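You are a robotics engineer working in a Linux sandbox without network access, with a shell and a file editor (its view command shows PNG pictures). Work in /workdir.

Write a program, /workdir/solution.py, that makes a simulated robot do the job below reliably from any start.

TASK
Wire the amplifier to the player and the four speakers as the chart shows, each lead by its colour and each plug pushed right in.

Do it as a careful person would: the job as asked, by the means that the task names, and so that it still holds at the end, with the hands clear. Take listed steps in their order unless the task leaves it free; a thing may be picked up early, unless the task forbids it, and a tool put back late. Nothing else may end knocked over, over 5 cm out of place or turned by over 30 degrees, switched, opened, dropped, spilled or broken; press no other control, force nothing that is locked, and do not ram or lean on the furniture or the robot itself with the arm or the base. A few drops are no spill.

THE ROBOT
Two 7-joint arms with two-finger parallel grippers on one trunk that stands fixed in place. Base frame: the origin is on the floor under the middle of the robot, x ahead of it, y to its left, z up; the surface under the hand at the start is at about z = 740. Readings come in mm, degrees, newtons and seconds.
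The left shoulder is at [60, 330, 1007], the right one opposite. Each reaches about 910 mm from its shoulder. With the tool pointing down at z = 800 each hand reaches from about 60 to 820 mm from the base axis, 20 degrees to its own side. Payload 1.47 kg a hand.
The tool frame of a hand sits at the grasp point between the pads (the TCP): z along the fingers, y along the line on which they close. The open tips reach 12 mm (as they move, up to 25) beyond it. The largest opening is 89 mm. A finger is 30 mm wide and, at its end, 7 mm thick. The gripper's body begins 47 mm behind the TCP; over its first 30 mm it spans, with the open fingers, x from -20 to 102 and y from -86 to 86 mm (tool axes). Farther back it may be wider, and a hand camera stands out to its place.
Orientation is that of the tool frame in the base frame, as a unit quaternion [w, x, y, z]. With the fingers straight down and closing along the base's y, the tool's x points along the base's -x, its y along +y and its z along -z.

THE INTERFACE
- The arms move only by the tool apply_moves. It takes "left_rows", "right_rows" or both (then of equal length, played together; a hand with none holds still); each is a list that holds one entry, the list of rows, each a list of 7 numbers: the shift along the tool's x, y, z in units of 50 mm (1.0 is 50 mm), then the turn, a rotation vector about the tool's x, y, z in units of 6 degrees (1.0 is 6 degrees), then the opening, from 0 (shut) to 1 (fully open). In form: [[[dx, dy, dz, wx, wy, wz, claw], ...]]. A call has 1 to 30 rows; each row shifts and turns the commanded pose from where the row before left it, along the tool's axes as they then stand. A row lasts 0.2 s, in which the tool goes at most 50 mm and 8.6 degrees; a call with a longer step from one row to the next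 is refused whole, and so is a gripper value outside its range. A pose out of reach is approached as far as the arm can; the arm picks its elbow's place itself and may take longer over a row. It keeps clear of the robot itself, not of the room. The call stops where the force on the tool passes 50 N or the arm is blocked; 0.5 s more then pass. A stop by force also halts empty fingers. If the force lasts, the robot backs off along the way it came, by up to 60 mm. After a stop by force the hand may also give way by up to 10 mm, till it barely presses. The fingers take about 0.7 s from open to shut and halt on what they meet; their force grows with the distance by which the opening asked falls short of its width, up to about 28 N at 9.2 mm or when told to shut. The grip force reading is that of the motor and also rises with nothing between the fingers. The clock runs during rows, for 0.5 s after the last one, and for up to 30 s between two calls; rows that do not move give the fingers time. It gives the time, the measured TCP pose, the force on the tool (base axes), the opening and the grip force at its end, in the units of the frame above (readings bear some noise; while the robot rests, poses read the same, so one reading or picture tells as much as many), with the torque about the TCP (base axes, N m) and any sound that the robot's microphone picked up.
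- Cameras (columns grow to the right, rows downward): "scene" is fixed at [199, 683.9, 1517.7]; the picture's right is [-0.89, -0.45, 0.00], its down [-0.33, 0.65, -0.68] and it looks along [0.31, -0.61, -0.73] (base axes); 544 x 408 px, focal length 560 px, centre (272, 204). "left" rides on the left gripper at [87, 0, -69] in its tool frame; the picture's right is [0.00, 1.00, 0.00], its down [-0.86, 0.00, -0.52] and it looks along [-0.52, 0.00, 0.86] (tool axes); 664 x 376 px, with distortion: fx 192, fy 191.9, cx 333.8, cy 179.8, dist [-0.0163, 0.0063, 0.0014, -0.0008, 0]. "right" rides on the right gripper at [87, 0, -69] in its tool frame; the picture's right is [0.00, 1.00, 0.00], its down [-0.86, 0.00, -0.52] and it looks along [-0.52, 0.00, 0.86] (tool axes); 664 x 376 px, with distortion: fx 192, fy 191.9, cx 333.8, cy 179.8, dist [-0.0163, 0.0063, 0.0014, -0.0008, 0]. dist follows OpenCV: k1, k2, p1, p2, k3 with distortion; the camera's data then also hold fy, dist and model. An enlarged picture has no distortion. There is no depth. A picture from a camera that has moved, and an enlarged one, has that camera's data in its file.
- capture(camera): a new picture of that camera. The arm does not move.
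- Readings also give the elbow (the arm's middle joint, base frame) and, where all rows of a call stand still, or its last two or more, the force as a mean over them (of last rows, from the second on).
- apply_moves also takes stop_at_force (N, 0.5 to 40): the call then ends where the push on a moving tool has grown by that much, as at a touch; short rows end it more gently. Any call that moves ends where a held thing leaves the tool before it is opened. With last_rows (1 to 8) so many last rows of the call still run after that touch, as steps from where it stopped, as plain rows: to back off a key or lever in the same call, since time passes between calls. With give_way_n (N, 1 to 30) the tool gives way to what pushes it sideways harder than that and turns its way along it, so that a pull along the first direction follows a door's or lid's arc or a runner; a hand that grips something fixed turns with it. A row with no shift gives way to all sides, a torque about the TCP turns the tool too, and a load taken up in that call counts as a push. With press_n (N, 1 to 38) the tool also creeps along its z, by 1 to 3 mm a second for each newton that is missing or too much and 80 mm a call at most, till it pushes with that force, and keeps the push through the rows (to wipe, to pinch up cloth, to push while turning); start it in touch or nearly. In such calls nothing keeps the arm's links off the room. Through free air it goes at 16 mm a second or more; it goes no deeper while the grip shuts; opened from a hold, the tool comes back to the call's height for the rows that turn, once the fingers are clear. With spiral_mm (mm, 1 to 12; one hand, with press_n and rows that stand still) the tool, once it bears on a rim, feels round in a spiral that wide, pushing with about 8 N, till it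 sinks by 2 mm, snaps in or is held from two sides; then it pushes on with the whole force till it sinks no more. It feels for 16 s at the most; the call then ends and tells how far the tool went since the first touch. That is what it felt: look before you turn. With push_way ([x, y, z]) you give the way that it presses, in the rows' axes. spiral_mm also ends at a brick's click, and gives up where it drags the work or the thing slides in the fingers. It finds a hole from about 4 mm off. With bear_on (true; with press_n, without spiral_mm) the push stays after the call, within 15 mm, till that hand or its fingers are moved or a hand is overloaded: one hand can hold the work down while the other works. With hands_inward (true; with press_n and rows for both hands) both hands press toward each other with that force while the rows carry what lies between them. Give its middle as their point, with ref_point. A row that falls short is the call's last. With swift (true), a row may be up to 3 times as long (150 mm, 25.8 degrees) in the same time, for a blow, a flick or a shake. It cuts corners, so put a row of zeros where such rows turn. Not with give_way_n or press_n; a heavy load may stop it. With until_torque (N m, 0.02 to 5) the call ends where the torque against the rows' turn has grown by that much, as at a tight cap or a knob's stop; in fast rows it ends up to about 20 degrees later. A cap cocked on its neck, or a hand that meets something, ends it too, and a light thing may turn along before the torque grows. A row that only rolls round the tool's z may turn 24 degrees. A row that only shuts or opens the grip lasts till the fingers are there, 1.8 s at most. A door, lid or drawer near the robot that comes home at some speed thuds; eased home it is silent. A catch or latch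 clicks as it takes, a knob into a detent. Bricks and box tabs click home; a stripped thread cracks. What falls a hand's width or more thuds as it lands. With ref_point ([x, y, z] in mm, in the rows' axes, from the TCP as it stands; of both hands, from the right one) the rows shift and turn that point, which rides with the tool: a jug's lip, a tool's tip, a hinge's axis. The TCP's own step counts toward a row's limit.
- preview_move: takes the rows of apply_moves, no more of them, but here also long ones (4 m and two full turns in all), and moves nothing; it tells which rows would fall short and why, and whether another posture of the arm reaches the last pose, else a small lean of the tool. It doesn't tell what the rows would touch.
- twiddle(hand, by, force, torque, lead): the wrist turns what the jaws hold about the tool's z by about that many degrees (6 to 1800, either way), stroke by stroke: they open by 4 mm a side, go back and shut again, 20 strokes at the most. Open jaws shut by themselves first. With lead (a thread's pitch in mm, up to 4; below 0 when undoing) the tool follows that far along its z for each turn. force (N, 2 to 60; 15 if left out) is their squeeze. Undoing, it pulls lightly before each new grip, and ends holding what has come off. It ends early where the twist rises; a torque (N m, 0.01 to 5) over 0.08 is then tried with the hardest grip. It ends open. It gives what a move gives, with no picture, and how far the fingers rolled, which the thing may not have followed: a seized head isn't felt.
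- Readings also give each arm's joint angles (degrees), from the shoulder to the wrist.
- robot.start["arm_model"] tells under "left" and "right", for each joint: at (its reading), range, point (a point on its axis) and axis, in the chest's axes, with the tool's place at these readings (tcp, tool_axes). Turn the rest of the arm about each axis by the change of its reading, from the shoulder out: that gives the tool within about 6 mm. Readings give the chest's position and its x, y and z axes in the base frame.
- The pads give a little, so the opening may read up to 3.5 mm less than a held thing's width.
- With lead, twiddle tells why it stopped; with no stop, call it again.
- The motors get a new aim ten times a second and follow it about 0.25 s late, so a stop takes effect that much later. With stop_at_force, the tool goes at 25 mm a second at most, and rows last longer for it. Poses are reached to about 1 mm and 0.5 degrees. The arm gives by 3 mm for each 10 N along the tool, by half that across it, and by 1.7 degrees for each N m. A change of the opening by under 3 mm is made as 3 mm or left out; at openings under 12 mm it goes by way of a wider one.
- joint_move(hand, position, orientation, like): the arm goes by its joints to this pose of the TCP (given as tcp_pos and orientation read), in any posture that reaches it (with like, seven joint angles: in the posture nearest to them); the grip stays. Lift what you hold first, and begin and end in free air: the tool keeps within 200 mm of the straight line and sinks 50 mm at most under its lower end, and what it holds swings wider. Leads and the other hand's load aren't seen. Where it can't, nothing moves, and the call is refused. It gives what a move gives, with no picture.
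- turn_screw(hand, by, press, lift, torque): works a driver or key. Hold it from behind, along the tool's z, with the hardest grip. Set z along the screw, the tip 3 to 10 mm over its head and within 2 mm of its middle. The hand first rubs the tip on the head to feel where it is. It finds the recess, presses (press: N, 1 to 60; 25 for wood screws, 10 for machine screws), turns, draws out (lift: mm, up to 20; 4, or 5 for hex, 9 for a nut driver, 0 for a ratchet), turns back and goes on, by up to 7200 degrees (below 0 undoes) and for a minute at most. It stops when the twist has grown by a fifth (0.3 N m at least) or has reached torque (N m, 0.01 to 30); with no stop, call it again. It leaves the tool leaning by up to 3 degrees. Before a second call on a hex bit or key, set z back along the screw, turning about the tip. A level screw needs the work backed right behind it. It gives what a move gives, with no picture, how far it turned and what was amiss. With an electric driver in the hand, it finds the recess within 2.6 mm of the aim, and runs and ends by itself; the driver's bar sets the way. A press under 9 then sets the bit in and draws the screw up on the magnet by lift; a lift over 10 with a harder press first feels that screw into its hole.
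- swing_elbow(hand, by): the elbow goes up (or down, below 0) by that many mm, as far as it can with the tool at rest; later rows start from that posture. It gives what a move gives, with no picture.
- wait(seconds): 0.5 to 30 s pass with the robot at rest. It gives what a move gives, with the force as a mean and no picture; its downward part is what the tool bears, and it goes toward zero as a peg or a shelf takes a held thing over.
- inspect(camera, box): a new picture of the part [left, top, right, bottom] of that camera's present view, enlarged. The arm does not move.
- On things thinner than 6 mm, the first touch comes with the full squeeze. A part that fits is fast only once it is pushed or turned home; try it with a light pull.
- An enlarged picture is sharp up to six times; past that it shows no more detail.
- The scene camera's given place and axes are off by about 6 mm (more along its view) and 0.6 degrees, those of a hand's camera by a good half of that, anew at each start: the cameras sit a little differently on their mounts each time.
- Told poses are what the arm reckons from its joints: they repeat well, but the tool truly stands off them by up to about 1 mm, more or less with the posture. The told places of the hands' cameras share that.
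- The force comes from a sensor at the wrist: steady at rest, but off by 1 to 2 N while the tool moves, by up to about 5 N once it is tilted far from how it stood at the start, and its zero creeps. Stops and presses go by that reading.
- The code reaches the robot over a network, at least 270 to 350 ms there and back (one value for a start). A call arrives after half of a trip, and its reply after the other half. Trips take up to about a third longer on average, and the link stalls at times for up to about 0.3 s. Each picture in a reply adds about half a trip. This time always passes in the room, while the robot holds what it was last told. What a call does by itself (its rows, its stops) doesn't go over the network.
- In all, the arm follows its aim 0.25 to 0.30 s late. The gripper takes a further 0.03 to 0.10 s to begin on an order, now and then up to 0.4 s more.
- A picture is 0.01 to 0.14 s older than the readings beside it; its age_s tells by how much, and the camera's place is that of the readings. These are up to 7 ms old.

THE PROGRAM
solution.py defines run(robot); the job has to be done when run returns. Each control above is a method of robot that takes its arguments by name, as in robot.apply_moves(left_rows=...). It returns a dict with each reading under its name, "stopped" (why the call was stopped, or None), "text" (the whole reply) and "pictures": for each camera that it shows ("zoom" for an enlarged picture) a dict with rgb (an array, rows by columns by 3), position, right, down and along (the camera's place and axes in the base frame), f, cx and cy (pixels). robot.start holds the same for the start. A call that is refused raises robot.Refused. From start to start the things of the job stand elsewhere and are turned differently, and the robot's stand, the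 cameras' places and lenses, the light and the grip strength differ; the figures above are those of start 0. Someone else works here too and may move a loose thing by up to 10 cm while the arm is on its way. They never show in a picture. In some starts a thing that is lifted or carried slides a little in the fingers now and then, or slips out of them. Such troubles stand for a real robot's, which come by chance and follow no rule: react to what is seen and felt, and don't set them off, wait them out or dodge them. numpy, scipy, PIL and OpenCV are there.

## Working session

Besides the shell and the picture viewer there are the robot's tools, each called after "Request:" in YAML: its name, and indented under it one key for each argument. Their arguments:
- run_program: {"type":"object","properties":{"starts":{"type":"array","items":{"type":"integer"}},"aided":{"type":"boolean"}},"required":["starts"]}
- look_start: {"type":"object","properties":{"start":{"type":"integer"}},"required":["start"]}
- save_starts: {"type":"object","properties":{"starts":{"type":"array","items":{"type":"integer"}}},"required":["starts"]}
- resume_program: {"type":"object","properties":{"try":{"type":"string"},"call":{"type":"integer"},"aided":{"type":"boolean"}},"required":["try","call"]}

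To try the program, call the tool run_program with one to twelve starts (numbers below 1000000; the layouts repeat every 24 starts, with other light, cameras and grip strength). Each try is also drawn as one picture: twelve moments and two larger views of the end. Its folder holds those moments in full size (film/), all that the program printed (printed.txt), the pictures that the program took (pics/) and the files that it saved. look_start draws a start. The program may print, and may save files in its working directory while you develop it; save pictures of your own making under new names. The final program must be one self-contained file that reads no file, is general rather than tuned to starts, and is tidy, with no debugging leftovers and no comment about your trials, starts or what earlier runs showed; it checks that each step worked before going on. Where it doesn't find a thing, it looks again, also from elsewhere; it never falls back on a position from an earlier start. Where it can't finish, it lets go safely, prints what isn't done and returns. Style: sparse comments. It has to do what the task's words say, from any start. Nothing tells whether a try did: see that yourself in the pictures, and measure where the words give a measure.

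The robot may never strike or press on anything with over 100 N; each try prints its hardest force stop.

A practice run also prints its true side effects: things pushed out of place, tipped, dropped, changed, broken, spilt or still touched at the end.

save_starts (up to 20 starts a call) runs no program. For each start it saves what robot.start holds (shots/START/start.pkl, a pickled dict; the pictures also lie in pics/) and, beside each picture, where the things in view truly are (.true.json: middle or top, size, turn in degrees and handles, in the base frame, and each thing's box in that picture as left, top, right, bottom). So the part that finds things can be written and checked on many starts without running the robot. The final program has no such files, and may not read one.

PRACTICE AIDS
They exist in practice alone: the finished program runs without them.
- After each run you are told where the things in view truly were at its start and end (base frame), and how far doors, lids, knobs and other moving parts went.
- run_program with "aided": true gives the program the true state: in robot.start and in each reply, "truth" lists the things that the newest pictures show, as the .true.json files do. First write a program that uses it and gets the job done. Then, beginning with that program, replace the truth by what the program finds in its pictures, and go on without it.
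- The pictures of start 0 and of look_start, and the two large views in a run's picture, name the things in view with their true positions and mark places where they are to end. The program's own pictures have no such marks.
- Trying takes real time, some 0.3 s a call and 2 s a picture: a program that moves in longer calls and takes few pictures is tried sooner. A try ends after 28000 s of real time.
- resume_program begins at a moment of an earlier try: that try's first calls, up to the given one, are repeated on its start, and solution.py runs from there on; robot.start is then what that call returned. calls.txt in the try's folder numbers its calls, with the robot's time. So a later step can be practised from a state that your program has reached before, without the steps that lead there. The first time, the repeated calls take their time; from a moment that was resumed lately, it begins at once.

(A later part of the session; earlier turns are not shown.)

View /workdir/tmp/m0.png

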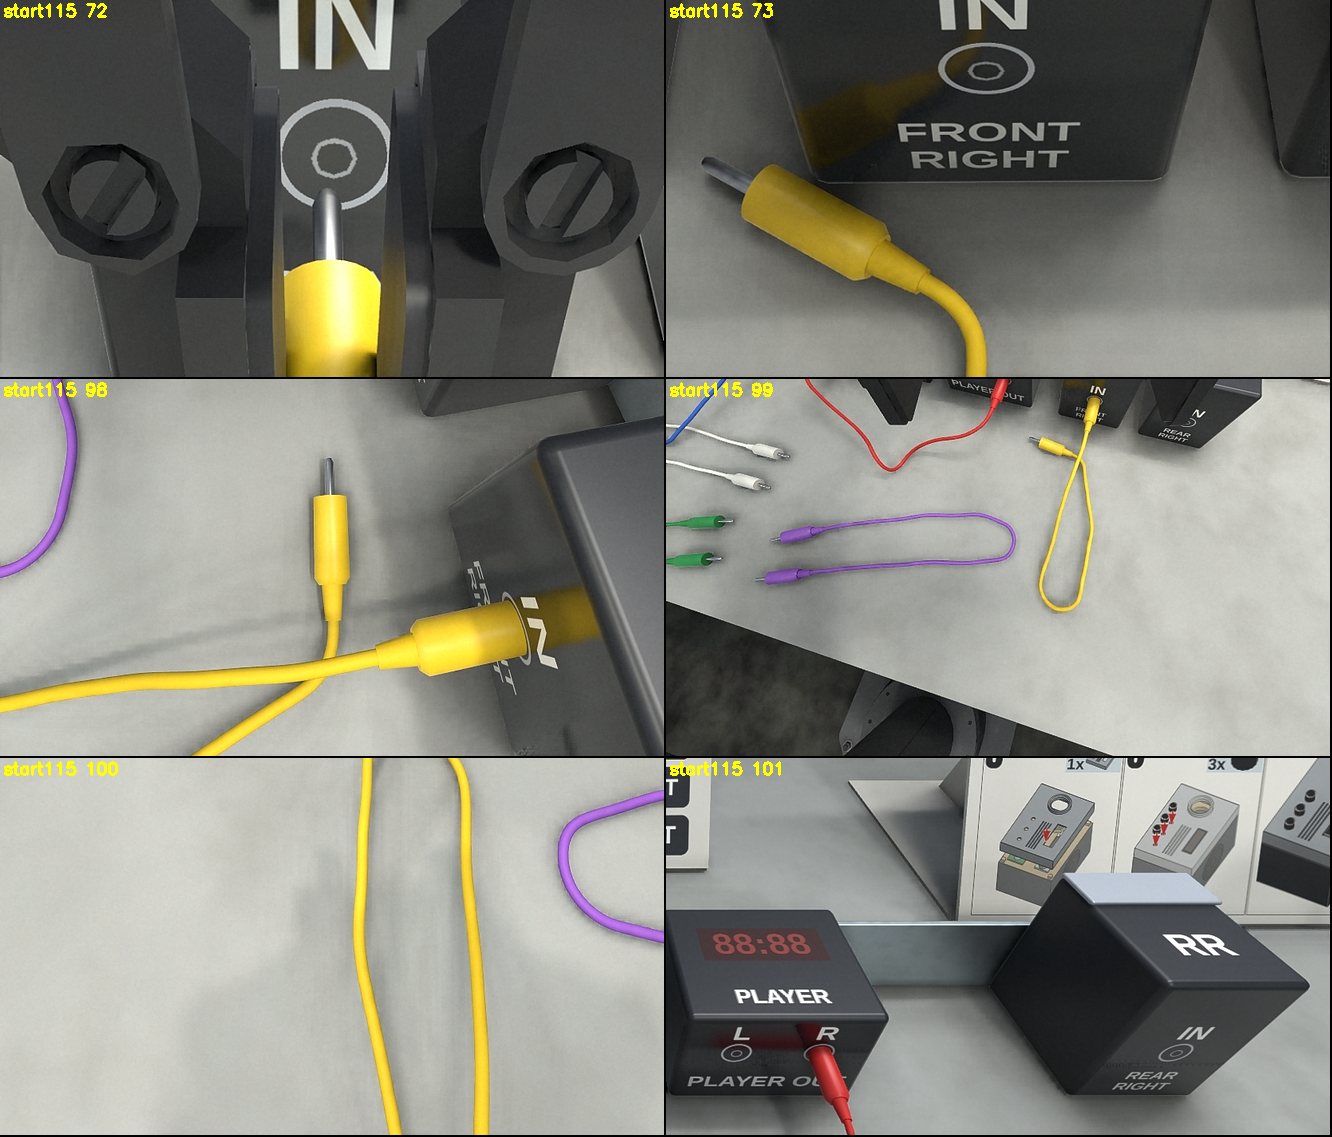

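```bash
cd /workdir && ls && wc -l src/*.py && cat src/a_vision.py
```

```text
build.sh
pics
runs
shots
solution.py
src
src_v1
src_v2
src_v3
src_v4
src_v5
src_v6
start0
tmp
  497 src/a_vision.py
  232 src/b_hand.py
  766 src/c_job.py
   28 src/z_dbg.py
 1523 total
"""Wire the amplifier to the player and the four speakers. Units: mm, degrees, newtons."""
from collections import Counter
from dataclasses import dataclass, field, replace
from functools import cached_property, lru_cache, partial
from itertools import product

import cv2
import numpy as np
from PIL import Image, ImageDraw, ImageFont
from scipy.ndimage import map_coordinates, maximum_filter, maximum_filter1d
from scipy.spatial.transform import Rotation

TABLE = 740.0
SOCKET_Z = TABLE + 45
DEPTH = 80.0
UP = np.array([0.0, 0.0, 1.0])

# A plug, measured from the middle of its barrel.
RADIUS, BARREL, PIN_TIP, BOOT = 6.0, 13.0, 27.0, 24.0
CABLE_LENGTH = 400.0

SPEAKERS = ("FL", "RL", "FR", "RR")
WIDTH = {"AMPLIFIER": 260.0, "PLAYER": 100.0, **dict.fromkeys(SPEAKERS, 70.0)}
HEIGHT = {"AMPLIFIER": 72.0, "PLAYER": 72.0, **dict.fromkeys(SPEAKERS, 100.0)}

# The chart: each lead's two sockets, as (device, offset to the left of its middle).
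CHART = {
    "blue": (("AMPLIFIER", 63.0), ("RL", 0.0)),
    "red": (("AMPLIFIER", -21.0), ("PLAYER", -22.0)),
    "yellow": (("AMPLIFIER", -63.0), ("FR", 0.0)),
    "white": (("AMPLIFIER", 21.0), ("PLAYER", 22.0)),
    "green": (("AMPLIFIER", 105.0), ("FL", 0.0)),
    "purple": (("AMPLIFIER", -105.0), ("RR", 0.0)),
}
HUES = {"red": 30, "yellow": 80, "green": 166, "blue": -107, "purple": -57}


# ---------------------------------------------------------------- geometry

def wrap(angle):
    return (angle + 180) % 360 - 180


def unit(v):
    return v / np.linalg.norm(v, axis=-1, keepdims=True)


def heading(yaw, pitch=0.0):
    yaw, pitch = np.broadcast_arrays(np.radians(yaw), np.radians(pitch))
    return np.stack([np.cos(yaw) * np.cos(pitch), np.sin(yaw) * np.cos(pitch), np.sin(pitch)], -1)


def left_of(yaw):
    return heading(np.add(yaw, 90))


def box(xs, ys, zs):
    return np.array([(x, y, z) for x in xs for y in ys for z in zs], float)


def climb(score, start, spread, rounds=8, count=160):
    """Maximise a vectorised score near start (cross-entropy method)."""
    rng = np.random.default_rng(0)
    best, mean, spread = np.array(start, float), np.array(start, float), np.array(spread, float)
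    for _ in range(rounds):
        trials = np.vstack([best, mean, mean + spread * rng.standard_normal((count, len(mean)))])
        values = score(trials)
        elite = trials[np.argsort(-values)[:count // 10]]
        best, mean, spread = elite[0], elite.mean(0), 0.7 * elite.std(0) + 0.3 * spread
    return best, values.max()


@dataclass
class Device:
    name: str
    x: float  # x, y: the middle of the face that bears the sockets
    y: float
    yaw: float

    def point(self, back=0.0, left=0.0, z=TABLE):
        back, left, z = (np.asarray(v, float)[..., None] for v in (back, left, z))
        return np.array([self.x, self.y, 0]) + back * heading(self.yaw) + left * left_of(self.yaw) + z * UP

    def corners(self, z=TABLE):
        half = WIDTH[self.name] / 2
        return self.point([0, 0, DEPTH, DEPTH], [-half, half, half, -half], z)

    def distance(self, points):
        """Level distance from the footprint, negative inside it."""
        d = points - self.point(DEPTH / 2)
        out = np.abs(np.stack([d @ heading(self.yaw), d @ left_of(self.yaw)], -1))
        out -= [DEPTH / 2, WIDTH[self.name] / 2]
        return np.linalg.norm(np.maximum(out, 0), axis=-1) + np.minimum(out.max(-1), 0)


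@dataclass
class Plug:
    pos: np.ndarray
    yaw: float
    pitch: float = 0.0
    score: float = 0.0

    def point(self, ahead, left=0.0):
        ahead, left = (np.asarray(v, float)[..., None] for v in (ahead, left))
        return self.pos + ahead * heading(self.yaw, self.pitch) + left * left_of(self.yaw)

    def strip(self, aheads, lefts):
        return self.point(aheads[:, None], lefts)

    def distance(self, points):
        """Level distance from the barrel, the pin or the boot, negative inside them."""
        ahead, side = (points - self.pos) @ heading(self.yaw), np.abs((points - self.pos) @ left_of(self.yaw))
        parts = ((-BARREL - 2, BARREL, RADIUS), (BARREL, PIN_TIP, 1.8), (-BOOT, -BARREL, 3.0))
        return np.min([np.max([rear - ahead, ahead - front, side - radius], 0) for rear, front, radius in parts], 0)


# ------------------------------------------------------------------ vision

class View:
    """An undistorted picture with its camera's pose."""

    def __init__(self, picture, shift=(0, 0, 0), turn=(0, 0, 0), cast=(1, 1, 1)):
        self.rgb = cv2.GaussianBlur(np.float32(picture["rgb"]) / np.float32(cast), (0, 0), 0.7)
        self.grey = self.rgb.mean(2)
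        self.origin = np.array(picture["position"]) + shift
        axes = np.array([picture[k] for k in ("right", "down", "along")]).T
        self.axes = axes @ Rotation.from_rotvec(turn, degrees=True).as_matrix()
        self.f = picture["f"]
        self.centre = np.array([picture["cx"], picture["cy"]]) - 0.5
        self.open = np.ones(self.grey.shape, "f4")

    def hide(self, points):
        """Leave what the hull of these points covers out of the search for leads."""
        uv = np.clip(self.project(points), -3000, 3000)
        cv2.fillConvexPoly(self.open, cv2.convexHull(np.int32(uv)), 0)

    def project(self, points):
        d = (points - self.origin) @ self.axes
        return self.f * d[..., :2] / np.maximum(d[..., 2:], 1) + self.centre

    def sees(self, points):
        uv = self.project(points)
        return ((uv > 1) & (uv < np.array(self.grey.shape[::-1]) - 2)).all(-1)

    def sample(self, image, points):
        uv = self.project(points)
        return map_coordinates(image, [uv[..., 1], uv[..., 0]], order=1, mode="nearest")

    def plan(self, image, xs, ys, z):
        """The image as it would lie on a level plane: rows along x, columns along y."""
        grid = np.stack(np.broadcast_arrays(xs[:, None], ys[None], z), -1)
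        uv = np.float32(self.project(grid))
        return cv2.remap(image, uv[..., 0], uv[..., 1], cv2.INTER_LINEAR)

    def along_ray(self, point, z):
        d = point - self.origin
        return self.origin + d * (z - self.origin[2]) / d[2]

    def chroma(self):
        r, g, b = np.moveaxis(self.rgb, 2, 0)
        return (r - g) / 2 ** 0.5, (r + g - 2 * b) / 6 ** 0.5

    @cached_property
    def background(self):
        """Brightness of the table round each pixel."""
        usual = np.percentile(self.grey, 75)
        bare = np.where((self.grey < 0.45 * usual) | (np.hypot(*self.chroma()) > 0.2 * usual), usual, self.grey)
        small = np.uint8(np.clip(cv2.resize(bare, None, fx=0.2, fy=0.2, interpolation=cv2.INTER_AREA), 0, 255))
        smooth = cv2.GaussianBlur(np.float32(cv2.medianBlur(small, max(int(self.f / 14) | 1, 25))), (0, 0), 2)
        return np.maximum(cv2.resize(smooth, self.grey.shape[::-1]), 0.6 * usual)

    def clutter(self):
        """1 where something other than bare table shows."""
        level = self.background
        odd = (np.hypot(*self.chroma()) > 0.15 * level) | (np.abs(self.grey / level - 1) > 0.28)
        return np.float32(odd | (self.open < 1))

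    def ink(self, colour):
        """How much each pixel looks like that lead, from about 0 to 1."""
        a, b = self.chroma()
        size, level = np.hypot(a, b), self.background
        if colour == "white":
            plain = np.clip(2 - size / level / 0.1, 0, 1)
            return np.clip((self.grey / level - 1) / 0.3, -0.3, 1) * plain * self.open
        off = np.abs(wrap(np.degrees(np.arctan2(b, a)) - HUES[colour]))
        return np.clip(size / level / 0.35, 0, 1) * np.clip((24 - off) / 10, 0, 1) * self.open

    def silhouette(self, colour):
        """A lead at its true width: blur fattens a coloured cable, and shade thins a white barrel."""
        ink, scale = self.ink(colour), self.f / (self.origin[2] - TABLE)
        if colour == "white":
            return maximum_filter(np.clip(2 * ink - 0.4, 0, 1), round(1.8 * scale))
        size = np.hypot(*self.chroma()) / self.background * np.minimum(3 * ink, 1)
        peak = maximum_filter(size, round(9 * scale))
        return np.clip(2.5 * size / (peak + 0.001) - 0.75, 0, 1) * np.clip((peak - 0.18) / 0.1, 0, 1)

    def inks(self, colours):
        """1 where any of these leads shows."""
        return np.float32(np.max([0 * self.open] + [self.ink(colour) for colour in colours], 0) > 0.6)


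def share_of(views, images, points):
    """The mean of the images at the points; the later view counts, and 1 where none sees a point."""
    values = 1.0
    for view, image in zip(views, images):
        values = np.where(view.sees(points), view.sample(image, points), values)
    return values.mean()


def finger_outline(width):
    """Points just inside and just outside the open fingers' outline, in the tool frame."""
    h = width / 2
    edges = (((15, h + 3, 11), (15, h + 6, 11), (0.6, 0, 0.7)),
             ((-9, h, 11), (10, h, 11), (0, -0.8, 0.3)),
             ((-14.8, h, 1), (-14.8, h, 8), (0, -0.9, 0)),
             ((15.6, h + 7, -3), (15.6, h + 7, 9), (0, 0.9, 0)))
    points = np.vstack([np.linspace(a, b, 10) for a, b, _ in edges])
    normals = np.repeat([n for _, _, n in edges], 10, 0)
    points, normals = (np.vstack([v, v * [1, -1, 1]]) for v in (points, normals))
    return points, normals


def fit_camera(picture, tcp, frame, width):
    """From where a camera's own fingers show: its true offset (tool frame), its roll, its colour cast,
    and the contrast of the faintest edge."""
    view = View(picture)
    points, normals = (v @ frame.T for v in finger_outline(width))
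    level = np.percentile(view.grey, 75)

    def contrast(trials, reach):
        seen = tcp + points - (trials[:, :3] @ frame.T)[:, None] - view.origin
        seen -= np.radians(trials[:, 3, None, None]) * np.cross(view.axes[:, 2], seen)
        step = [view.sample(view.grey, view.origin + seen + k * reach * normals) for k in (1, -1)]
        return np.clip((step[0] - step[1]) / level, -0.2, 0.8)

    grid = np.mgrid[-12:13:1.5, -12:13:1.5, -14:15:1.5, 0:1].reshape(4, -1).T
    best = grid[contrast(grid, 1.5).mean(1).argmax()]
    best, _ = climb(lambda t: contrast(t, 0.8).mean(1), best, (1, 1, 1, 0.3))
    best, _ = climb(lambda t: contrast(t, 0.35).mean(1), best, (0.4, 0.4, 0.4, 0.2))
    table = view.rgb[(view.grey > 0.8 * level) & (view.grey < 1.1 * level)]
    cast = np.median(table / table.mean(1, keepdims=True), 0)
    return best[:3], (0, 0, best[3]), cast, contrast(best[None], 0.6).reshape(8, -1).mean(1).min()


def lettering(text, width, height):
    canvas = Image.new("L", (800, 160))
    ImageDraw.Draw(canvas).text((20, 20), text, 255, ImageFont.load_default(100), stroke_width=3)
    return np.float32(canvas.crop(canvas.getbbox()).resize((width, height), Image.LANCZOS)) / 255


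@lru_cache(None)
def top_pattern(name):
    """A device's top, at 1 pixel a mm: rows run back from the face, columns to the left."""
    speaker = name in SPEAKERS
    top = np.zeros((4 * 76, 4 * 64) if speaker else (4 * 28, 4 * 88), "f4")
    top[4 * 56:] = 0.7
    text = lettering(name, *{"AMPLIFIER": (276, 38), "PLAYER": (198, 38)}.get(name, (112, 64)))
    row, col = (105 if speaker else 58) - text.shape[0] // 2, (top.shape[1] - text.shape[1]) // 2 - 3 * speaker
    top[row:row + text.shape[0], col:col + text.shape[1]] = text[::-1, ::-1]
    return cv2.resize(cv2.GaussianBlur(top, (0, 0), 2.5), None, fx=0.25, fy=0.25, interpolation=cv2.INTER_AREA)


def fit_device(view, guess, label_only=False):
    """Refine a device's place by its top. Also gives the match, 1 at best."""
    top = top_pattern(guess.name)
    back, left = np.indices(top.shape) + np.array([0.5, 0.5 - top.shape[1] / 2])[:, None, None]
    busy = np.abs(cv2.Laplacian(cv2.blur(top, (3, 3)), -1)) > 0.005
    keep = (busy | (np.arange(top.size).reshape(top.shape) % 5 == 0)) & (back > 4)
    if label_only:
        keep = (np.abs(back - 26) < 11) & (np.abs(left) < 18)
    back, left, model = back[keep], left[keep], unit(top[keep] - top[keep].mean())
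    z = TABLE + HEIGHT[guess.name]

    def score(trials):
        seen = view.sample(view.grey, np.array([Device(guess.name, *t).point(back, left, z) for t in trials]))
        seen -= seen.mean(1, keepdims=True)
        return seen @ model / (np.linalg.norm(seen, axis=1) + 1)

    best, quality = climb(score, (guess.x, guess.y, guess.yaw), (0.8, 0.8, 1.5), 6, 50)
    return Device(guess.name, *best), quality


def match_turned(plan, pattern, anchor, yaws, count, normalise=False):
    """The best matches of a pattern in a plan, as (value, row, column, yaw) of its anchor pixel."""
    reach = int(np.hypot(*np.maximum(anchor, np.subtract(pattern.shape, anchor)))) + 1
    best, best_yaw = np.full(plan.shape, -9, "f4"), np.zeros(plan.shape)
    for yaw in yaws:
        turn = cv2.getRotationMatrix2D(anchor[::-1], yaw, 1)
        turn[:, 2] += reach - np.array(anchor[::-1])
        kernel, mask = (cv2.warpAffine(a, turn, (2 * reach + 1,) * 2) for a in (pattern, np.ones_like(pattern)))
        value = cv2.filter2D(plan, -1, kernel)
        if normalise:
            mean, square = (cv2.filter2D(a, -1, mask / pattern.size) for a in (plan, plan ** 2))
            value = (value / pattern.size - mean * pattern.mean()) / pattern.std()
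            value /= np.sqrt(np.maximum(square - mean ** 2, 200))
        best_yaw[value > best] = yaw
        best = np.maximum(best, value)
    found = []
    for _ in range(count):
        row, col = np.unravel_index(best.argmax(), best.shape)
        found.append((float(best[row, col]), row, col, best_yaw[row, col]))
        cv2.circle(best, (int(col), int(row)), 30 if normalise else 11, -9, -1)
    return found


def find_devices(view, xs, ys):
    """The devices whose tops show whole in the view: name -> (device, match)."""
    found = {}
    for kind in ("AMPLIFIER", "PLAYER", "RL"):
        top, z = top_pattern(kind), TABLE + HEIGHT[kind]
        anchor = ((top.shape[0] - 1) / 2, (top.shape[1] - 1) / 2)
        yaws, count = (range(-48, 49, 8), 4) if kind in SPEAKERS else (range(-30, 31, 4), 2)
        for value, row, col, yaw in match_turned(view.plan(view.grey, xs, ys, z), top, anchor, yaws, count, True):
            if value < 0.55:
                break
            x, y, _ = np.array([xs[row], ys[col], 0]) - top.shape[0] / 2 * heading(yaw)
            device, quality = fit_device(view, Device(kind, x, y, yaw))
            if kind in SPEAKERS and quality > 0.7:
                labels = {name: fit_device(view, Device(name, device.x, device.y, device.yaw), True)[1]
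                          for name in SPEAKERS}
                device.name = max(labels, key=labels.get)
                device, quality = fit_device(view, device)
                quality = min(quality, labels[device.name])
            whole = view.sees(device.point([5, 5, top.shape[0] - 12], [-30, 30, 0], z)).all()
            if whole and quality > max(0.76, found.get(device.name, (0, 0))[1]):
                found[device.name] = device, quality
    return found


@lru_cache(None)
def plug_pattern():
    ahead, side = np.mgrid[-40:31, -15:16]
    side = np.abs(side)
    parts = ((1.0, (np.abs(ahead) <= 12) & (side >= 2) & (side <= 4)),
             (0.25, (ahead <= -16) & (ahead >= -32) & (side <= 1)),
             (-0.5, (np.abs(ahead) <= 12) & (side >= 8) & (side <= 10)),
             (-0.3, (ahead <= -19) & (ahead >= -30) & (side >= 6) & (side <= 8)),
             (-0.6, (ahead >= 17) & (ahead <= 24) & (side <= 4)))
    return np.float32(sum(weight * part / part.sum() for weight, part in parts))


def plug_likeness(view, own, maybe, poses):
    """About 1 where a pose (x, y, yaw) shows a barrel with a pin before it and a thin cable behind."""
    middle = np.c_[poses[:, :2], np.full(len(poses), TABLE + RADIUS)][:, None, None]
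    ahead, left = (way(poses[:, 2])[:, None, None] for way in (heading, left_of))

    def strip(image, aheads, lefts):
        points = middle + np.array(aheads)[:, None, None] * ahead + np.array(lefts)[:, None] * left
        return np.where(view.sees(points) & (view.sample(view.open, points) > 0.5), view.sample(image, points), np.nan)

    barrel = strip(maybe, range(-9, 10, 2), (-4.2, 0, 4.2)).min(2)
    flanks = strip(own, range(-9, 10, 3), (-8.5, 8.5)).mean(1)
    shoulder = strip(own, (17, 19, 21), (-4, 0, 4)).max(2)
    glint = strip(view.grey / view.background, range(18, 26, 2), (-4.5, -1, 0, 1, 4.5))
    pin = np.minimum(np.abs(glint[..., 1:4] - glint[..., ::4].mean(2, keepdims=True)).max(2) / 0.15, 1)
    pin *= 1 - strip(maybe, range(18, 26, 2), [0])[..., 0]
    neck = strip(maybe, (-20, -23, -26), [0])[..., 0] - strip(own, (-20, -23, -26), (-6, 6)).mean(2)
    parts = ((0.7, barrel, 0), (-0.35, shoulder, 1), (0.15, pin, 0), (0.18, neck, 0),
             (-0.2, flanks, 0), (-0.25, flanks.min(1, keepdims=True), 0))
    return sum(weight * np.nan_to_num(part, nan=unseen).mean(1) for weight, part, unseen in parts)


def find_plugs(view, colour, xs, ys):
    """Things shaped like a plug of that colour, best first, placed as if they lay on the table."""
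    z, own = TABLE + RADIUS, view.silhouette(colour)
    maybe = np.maximum(own, 0.6 * view.inks(set(CHART) - {colour}))
    nudges = np.mgrid[-4:5, -4:5, -8:9:4].reshape(3, -1).T
    found, plugs = [], []
    for value, row, col, yaw in match_turned(view.plan(own, xs, ys, z), plug_pattern(), (40, 15), range(0, 360, 10), 8):
        if value > 0.3:
            poses = nudges + (xs[row], ys[col], yaw)
            scores = plug_likeness(view, own, maybe, poses)
            x, y, yaw = poses[scores.argmax()]
            found.append(Plug(np.array([x, y, z]), wrap(yaw), 0.0, scores.max()))
    for plug in sorted(found, key=lambda p: -p.score):
        if plug.score > 0.48 and all(other.distance(plug.pos) > 2 for other in plugs):
            plugs.append(plug)
    return plugs


def lies_under(view, colour, plug):
    """Whether another lead crosses over the plug: it then shows on the plug and on both sides of it."""
    points = plug.strip(np.arange(-BOOT - 10, PIN_TIP + 10), (9, 0, -9))
    left, middle, right = view.sample(view.inks(set(CHART) - {colour}), points).T
    flanks = np.minimum(maximum_filter1d(left, 21), maximum_filter1d(right, 21))
    return np.minimum(middle, flanks)[10:-10].max() > 0.5


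def follow_cable(view, colour, start, yaw):
    """Points 5 mm apart along a cable, as far as it shows (beam search)."""
    own = view.ink(colour)
    image, turns = np.maximum(own, 0.4 * view.inks(CHART)), np.arange(-30, 31, 7.5)
    paths, yaws, scores = start[None, None], np.array([yaw]), np.zeros(1)
    for _ in range(int(CABLE_LENGTH / 5)):
        yaws, paths = (yaws[:, None] + turns).ravel(), np.repeat(paths, len(turns), 0)
        heads = paths[:, -1] + 5 * heading(yaws)
        scores = (scores[:, None] - (turns / 45) ** 2).ravel() + view.sample(image, heads) * view.sees(heads)
        order = np.argsort(-scores)
        _, distinct = np.unique(np.c_[heads[:, :2] // 1.5, yaws // 15][order], axis=0, return_index=True)
        best = order[np.sort(distinct)[:120]]
        paths, yaws, scores = np.concatenate([paths, heads[:, None]], 1)[best], yaws[best], scores[best]
    return paths[0, :np.cumsum(view.sample(own, paths[0]) * view.sees(paths[0]) - 0.4).argmax() + 1]


def fit_cable(view, colour, guess):
    """The straight stretch of cable next to the guess."""
    ink, stretches = view.ink(colour), []
    for left, turn in product(range(-10, 11), range(-20, 21, 5)):
        stretch = Plug(guess.point(0, left), guess.yaw + turn)
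        stretch.score = view.sample(ink, stretch.strip(np.arange(-15, 16, 3), (-1, 0, 1))).mean() - abs(left) / 60
        stretches.append(stretch)
    return max(stretches, key=lambda stretch: stretch.score)


def barrel_outline(origin, trials):
    """Points on the barrel's outline as seen from origin, and the way out at each."""
    pos, axis = trials[:, None, :3], heading(trials[:, 3], trials[:, 4])[:, None]
    sight = unit(pos - origin)
    side = unit(np.cross(axis, sight))
    rise = np.cross(axis, side) * np.sign((axis * sight).sum(-1, keepdims=True))
    along = np.linspace(-11, 11, 10)[:, None]
    front, rear = np.linspace(-0.8, 0.8, 10)[:, None], np.array([-0.8, -0.72, 0.72, 0.8])[:, None]
    parts = [(along * axis + k * RADIUS * side, k * side) for k in (1, -1)]
    for end, across in ((1, front), (-1, rear)):
        rim = RADIUS * (across * side + end * np.sqrt(1 - across ** 2) * rise)
        parts.append((end * BARREL * axis + rim, end * axis))
    return (pos + np.concatenate([p for p, _ in parts], 1),
            np.concatenate([np.broadcast_to(n, p.shape) for p, n in parts], 1))


def fit_plug(views, colour, guess, spread):
    inks = [view.ink(colour) for view in views]

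    def score(trials, reach):
        total = -0.0002 * np.abs(trials[:, 4])
        for view, ink in zip(views, inks):
            points, out = barrel_outline(view.origin, trials)
            total += (view.sample(ink, points - reach * out) - view.sample(ink, points + reach * out)).mean(1)
        return total / len(views)

    best, _ = climb(lambda t: score(t, 1.6), (*guess.pos, guess.yaw, guess.pitch), spread)
    best, quality = climb(lambda t: score(t, 0.6), best, 0.35 * np.array(spread))
    return Plug(best[:3], wrap(best[3]), best[4], quality)


def crossing(lines):
    """The point nearest to lines given as (point, direction)."""
    weights = [np.eye(3) - np.outer(unit(d), unit(d)) for _, d in lines]
    return np.linalg.solve(sum(weights), sum(w @ p for w, (p, _) in zip(weights, lines)))


def triangulate(views, colour, sights):
    """A plug's pose from where it shows in two views."""
    pos = crossing([(view.origin, sight.pos - view.origin) for view, sight in zip(views, sights)])
    pos = views[1].along_ray(sights[1].pos, np.clip(pos[2], TABLE, TABLE + 50))
    return fit_plug(views, colour, Plug(pos, sights[1].yaw), (1.5, 1.5, 2.5, 4, 8))


def fit_socket(view, guess, yaw, visible=None):
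    """The middle of the ring near guess, on its level, and how clearly it shows.
    Without a test of what is visible, only the arc that a plug would leave free counts."""
    angles = np.linspace(0, 2 * np.pi, 48, endpoint=False)[:, None]
    spokes = np.cos(angles) * left_of(yaw) + np.sin(angles) * UP
    spokes, radii = np.vstack([spokes, spokes[::3]]), np.repeat([8.1, 2.8], [48, 16])[:, None]
    arc = (radii[:, 0] > RADIUS) & (spokes[:, 2] > -0.6)
    steps = np.array([heading(yaw), left_of(yaw)])
    image = np.log(view.grey + 10)

    def score(trials):
        middle = guess + (trials @ steps)[:, None]
        inner, ring, outer = (view.sample(image, middle + (radii + d) * spokes) for d in (-1.2, 0, 1.2))
        weight = visible(middle + radii * spokes) if visible else arc
        return (np.clip(ring - np.maximum(inner, outer), -0.1, 0.25) * weight).sum(-1) / (weight.sum(-1) + 8) / 0.25

    grid = np.mgrid[-12:12.1:0.6, -8:8.1:0.5].reshape(2, -1).T
    best, quality = climb(score, grid[score(grid).argmax()], (0.5, 0.4), 3, 60)
    return guess + best @ steps, quality


def cable_under(view, colour, ring):
    """Whether another lead runs along the panel under the plug in a socket."""
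    others = view.inks(set(CHART) - {colour})
    flanks = view.sample(others, ring + box([-2], (-12, -11, -10, 10, 11, 12), range(-14, 5))).reshape(2, 3, -1)
    on_top = view.sample(others, ring + box([-2], (-2, 0, 2), (3, 4, 5)))
    return flanks.mean(1).max(1).min() > 0.8 and on_top.mean() < 0.5


def barrel_end(view, colour, top, way, offsets):
    """How far along way from top the barrel's colour ends, seen against a dark panel."""
    a, b = view.chroma()
    hue = np.radians(HUES.get(colour, 0))
    image = 0.35 * view.grey + (colour != "white") * (a * np.cos(hue) + b * np.sin(hue))
    across = np.array([-2.8, -2.2, 2.2, 2.8])[:, None]
    rim = top + across * np.cross(UP, way) - across ** 2 / (2 * RADIUS) * UP
    before, after = (view.sample(image, rim + (offsets[:, None, None] + d) * way).mean(1) for d in (-0.8, 0.8))
    drop = (before - after) / (np.abs(before).max() + 5)
    return offsets[drop.argmax()], drop.max()
```

```bash
cd /workdir && cat src/b_hand.py src/z_dbg.py
```

```text
# ------------------------------------------------------------------- hands

FULL_OPENING = 88.9
HOVER_Z = TABLE + 138


class Setback(Exception):
    """A step did not work; the caller lets go, looks again and tries anew."""


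class Snag(Setback):
    """A move was cut short."""


def tool_frame(yaw, pitch=0.0, roll=0.0):
    """Fingers down, the camera behind; a held plug points along yaw and pitch."""
    return Rotation.from_euler("ZYX", [yaw, -pitch, roll], degrees=True).as_matrix() * [-1, 1, -1]


def finger_reach(opening):
    """How far the fingertips stand beyond the TCP."""
    return np.sqrt(55 ** 2 - (opening / 2 - 9) ** 2) - 30


@lru_cache(None)
def hand_outline(opening):
    """Points on the outside of the fingers, their links, the body and the camera, in the tool frame."""
    finger, link = opening / 2 + 13, 52.5 + 0.41 * opening
    parts = [box((-16, 0, 16), (-finger, finger), (20, -15)), box((-25, 0, 25), (-50, 0, 50), [-45]),
             box([-57], (-18, 18), [-80]), box((80, 112), (-22, 22), [-58])]
    parts += [box((-10, 10), (-y, y), [z]) for y, z in np.linspace((finger, -18), (link, -37), 7)]
    return np.vstack(parts)


class Hand:
    """One arm. Its yaw is not wrapped, as the wrist has a little under one turn of travel."""

    def __init__(self, robot, side):
        self.robot, self.side, self.sign = robot, side, 1 if side == "left" else -1
        self.reply = robot.start
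        self.shoulder = np.add(robot.start["chest position"], robot.start["arm_model"][side]["point"][0])
        self.lens = robot.start["pictures"][side]
        self.mount = (self.frame.T @ (self.lens["position"] - self.pos),
                      self.frame.T @ np.array([self.lens[k] for k in ("right", "down", "along")]).T)
        self.shift, self.skew, self.cast = np.zeros(3), (0, 0, 0), (1, 1, 1)
        self.opening, self.idle_force = FULL_OPENING, self.reading("ft_force")
        self.resume()

    def reading(self, name):
        return np.array(self.reply[f"{self.side}_{name}"])

    @property
    def pos(self):
        return self.reading("tcp_pos")

    @property
    def frame(self):
        return Rotation.from_quat(np.roll(self.reading("orientation"), -1)).as_matrix()

    @property
    def width(self):
        return float(self.reading("grip_width"))

    def resume(self):
        """Go on from where the tool really is."""
        self.aim, self.aim_frame = self.pos, self.frame
        rough = self.bearing(self.pos) + self.sign * (self.reading("joint angles")[6] + 180)
        yaw, dip, self.roll = Rotation.from_matrix(self.frame * [-1, 1, -1]).as_euler("ZYX", degrees=True)
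        self.yaw, self.pitch = rough + wrap(yaw - rough), -dip

    def bearing(self, pos):
        return np.degrees(np.arctan2(pos[1] - self.shoulder[1], pos[0] - self.shoulder[0]))

    def wrist(self, pos, yaw):
        """The last joint's angle at this pose, were the elbow straight up."""
        return self.sign * (yaw - self.bearing(pos)) - 180

    def strain(self, pos, yaw):
        """0 for an easy pose, 1 at the limit of the arm's stretch or of its wrist."""
        stretch = (np.linalg.norm((pos - self.shoulder)[:2]) - 560) / 130
        return max(stretch, 0) + max(abs(self.wrist(pos, yaw)) - 180, 0) / 33

    def settle(self):
        """Rows are steps from the last aim, which is not told: keep its estimate near the readings."""
        miss = self.pos - self.aim
        turn = Rotation.from_matrix(self.aim_frame.T @ self.frame).as_rotvec()
        self.aim = self.aim + miss * (1.0 if np.linalg.norm(miss) > 2 else 0.4)
        share = 1.0 if np.degrees(np.linalg.norm(turn)) > 1 else 0.3
        self.aim_frame = self.aim_frame @ Rotation.from_rotvec(share * turn).as_matrix()

    def play(self, rows, **options):
        """Run rows; False if they were cut short."""
        for first in range(0, len(rows), 30):
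            self.reply = self.robot.apply_moves(**{f"{self.side}_rows": [rows[first:first + 30]]}, **options)
            cut_short = bool(self.reply["stopped"]) or "out of reach" in self.reply["text"]
            trace(self, rows, options)  # DBG
            if cut_short or "press_n" in options:
                self.resume()
                return not cut_short
        if np.any(np.array(rows)[:, :6]) and np.linalg.norm(self.reading("ft_force")) < 3:
            self.settle()
        return True

    def move(self, pos=None, yaw=None, pitch=None, roll=None, opening=None, step=45.0, **options):
        """Go in a straight line, step mm a row. False if the move was cut short."""
        pos = self.aim if pos is None else np.array(pos, float)
        present = self.yaw, self.pitch, self.roll
        angles = np.array([old if new is None else new for old, new in zip(present, (yaw, pitch, roll))])
        self.opening = self.opening if opening is None else opening
        turn = angles - present
        count = int(max(1, np.ceil(np.linalg.norm(pos - self.aim) / step), np.ceil(np.linalg.norm(turn) / 7)))
        rows, shift, frame = [], (pos - self.aim) / count, self.aim_frame
        for i in range(count - 1, -1, -1):
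            ahead = tool_frame(*(angles - turn * i / count))
            spin = Rotation.from_matrix(frame.T @ ahead).as_rotvec(degrees=True)
            rows.append(np.r_[frame.T @ shift / 50, spin / 6, self.opening / FULL_OPENING].tolist())
            frame = ahead
        self.aim, self.aim_frame, (self.yaw, self.pitch, self.roll) = pos, frame, angles
        return self.play(rows, **options)

    def go(self, *target, **options):
        if not self.move(*target, **options):
            raise Snag(f"the {self.side} hand was held up")

    def feel(self, *target, force=3.5, **options):
        """A slow move that ends at a touch: for all moves among the things."""
        self.go(*target, step=5, stop_at_force=force, **options)

    def stay(self, rows=1, opening=None, **options):
        self.opening = self.opening if opening is None else opening
        return self.play([[0.0] * 6 + [self.opening / FULL_OPENING]] * rows, **options)

    def give_slack(self):
        """Go a little way with whatever pulls on the hand."""
        pull = (self.reading("ft_force") - self.idle_force) * (1, 1, 0)
        self.move(self.aim + 18 * pull / max(np.linalg.norm(pull), 0.8), step=5, stop_at_force=4)

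    def withdraw(self):
        """Rise from among the things. A cable caught on a finger drops off when slack, or as the fingers spread."""
        if self.aim[2] > HOVER_Z - 4:
            return
        for opening in (35, 50, 70, FULL_OPENING, FULL_OPENING):
            if self.move([*self.aim[:2], HOVER_Z], step=5, stop_at_force=2.5):
                break
            note("CAUGHT", self.pos, self.reading("ft_force") - self.idle_force)  # DBG
            self.give_slack()
            self.stay(opening=max(opening, self.opening))
        self.stay(opening=FULL_OPENING)

    def set_posture(self, pos, yaw):
        """Well back from the things, lean the elbow the way that gives the wrist more travel.
        This also keeps the shoulder's first and third joints out of line."""
        lean = 1 if self.sign * yaw > 180 else -1
        joints = self.reading("joint angles")
        if abs(yaw - self.yaw) < 140 and lean * joints[1] < -20 and 25 < joints[2] < 140 and joints[0] > -160:
            return
        station = np.array([360, np.clip(pos[1], *(self.shoulder[1] + (-300, 300))), TABLE + 230])
        yaw = self.easy_yaw(station, yaw)
        self.move([min(self.aim[0], 420), self.aim[1], max(self.aim[2], TABLE + 210)], pitch=0, roll=0)
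        like = [-self.sign * self.bearing(station) - 80, -40 * lean, 80, 135, 40 * lean, 65,
                self.wrist(station, yaw) - 28 * lean]
        try:
            self.reply = self.robot.joint_move(
                hand=self.side, position=station.tolist(), like=[float(v) for v in like],
                orientation=np.roll(Rotation.from_matrix(tool_frame(yaw)).as_quat(), 1).tolist())
        except self.robot.Refused as refusal:
            note("REFUSED", refusal)  # DBG
            self.go(station, yaw, 0, 0)
        self.resume()
        trace(self, [], "JM")  # DBG

    def travel(self, pos, yaw, pitch=0.0, opening=None):
        """Take the empty hand over the tops of the things to a pose."""
        self.withdraw()
        self.set_posture(pos, yaw)
        self.go(pos, yaw, pitch, 0, opening)
        self.idle_force = self.reading("ft_force")

    def easy_yaw(self, pos, yaw):
        """The nearest yaw that leaves the wrist off its stops."""
        middle = self.bearing(pos) + 180 * self.sign
        return float(np.clip(yaw, middle - 188, middle + 188))

    def forward_yaw(self, pos):
        """An easy yaw that faces the devices."""
        options = [self.easy_yaw(pos, turn) for turn in (0, 360 * self.sign)]
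        return min(options, key=lambda yaw: max(abs(wrap(yaw)), 22) + abs(yaw - self.yaw) / 100)

    def park(self):
        pos = self.shoulder + [310, 150 * self.sign, 30]
        if np.linalg.norm(self.aim - pos) > 40:
            self.withdraw()
            self.move(pos, self.easy_yaw(pos, self.yaw), 0, 0)

    def picture(self, points):
        """An enlarged picture that takes in these points."""
        seen = ((np.array(points) - self.pos) @ self.frame - self.mount[0] - self.shift) @ self.mount[1]
        uv = self.lens["f"] * seen[:, :2] / np.maximum(seen[:, 2:], 20) + (self.lens["cx"], self.lens["cy"])
        whole = np.array(self.lens["rgb"].shape[1::-1])
        uv = np.clip(uv, 0, whole)
        size = whole * np.clip((np.ptp(uv, axis=0) / whole).max(), 1 / 6, 1)
        corner = np.clip((uv.min(0) + uv.max(0) - size) / 2, 0, whole - size)
        return self.robot.inspect(camera=self.side, box=[int(v) for v in (*corner, *(corner + size))])["pictures"]["zoom"]

    def look(self, points):
        picture = self.picture(points)
        keep(self, picture)  # DBG
        return View(picture, self.frame @ self.shift, self.skew, self.cast)

    def calibrate(self):
        """Find the camera's true place from the open fingers, seen against the table."""
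        fits = []
        for x, y in ((335, 130), (310, 220), (350, 40), (290, 100), (370, 180)):
            pos = np.array([x, y * self.sign + 60, TABLE + 165])
            self.travel(pos, self.forward_yaw(pos), -26, FULL_OPENING)
            around = self.pos + box((-28, 28), (-62, 62), (0, 18)) @ self.frame.T
            fits.append(fit_camera(self.picture(around), self.pos, self.frame, self.width))
            note("calibrated", self.side, fits[-1])  # DBG
            if fits[-1][3] > 0.25:
                break
        self.shift, self.skew, self.cast, _ = max(fits, key=lambda fit: fit[3])

    def between_fingers(self, view):
        """A test of whether points show through the gap between the fingers."""
        eye, frame, pos, half = (view.origin - self.pos) @ self.frame, self.frame, self.pos, self.width / 2

        def visible(points):
            sight = (points - pos) @ frame - eye
            return np.abs(eye[1] + sight[..., 1] * (-15 - eye[0]) / sight[..., 0]) < half - 0.8
        return visible


import time as _time, pickle as _pickle
_T0 = _time.time()
_N = [0, 0.0]
def _f(v):
    if isinstance(v, (float, np.floating)): return '%.2f' % v if abs(v) < 3 else '%.1f' % v
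    if isinstance(v, dict): return ' '.join('%s%s' % (k, _f(x)) for k, x in v.items())
    if isinstance(v, Plug): return _f([v.pos, v.yaw, v.pitch, v.score])
    if isinstance(v, (list, tuple, np.ndarray)): return '(' + ','.join(_f(x) for x in v) + ')'
    return str(v)
def _log(s):
    with open('log.txt', 'a') as f: f.write(s + '\n')
def note(*a):
    _log('[%d] ' % _N[1] + ' '.join(_f(v) for v in a))
def trace(h, rows, options):
    r = h.reply; _N[1] = r['time_s']
    odd = [l[:150] for l in r['text'].split('\n') if not l.startswith(('left_', 'right_', 'chest', 'time_s')) and 'allow a turn' not in l and 'stops so far' not in l]
    _log('    %s t%.0f n%d aim%s yaw%.0f/%.0f/%.0f at%s F%s T%s w%.1f j%s %s %s' % (h.side[0], r['time_s'], len(rows), _f(h.aim), h.yaw, h.pitch, h.roll, _f(h.pos), _f(h.reading('ft_force')), _f(h.reading('ft_torque')), h.width,
         ','.join('%.0f' % v for v in h.reading('joint angles')), options or '', odd or ''))
def keep(h, picture):
    _N[0] += 1
    p = dict(picture); p['rgb'] = cv2.imencode('.png', picture['rgb'])[1]
    with open('views.pkl', 'ab') as f: _pickle.dump((_N[0], p, h.frame @ h.shift, h.skew, h.cast, h.pos, h.frame, h.width, h.side), f)
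    _log('    view %d' % _N[0])
def print(*a):
    import builtins
    _log('!! ' + ' '.join(map(str, a)))
```

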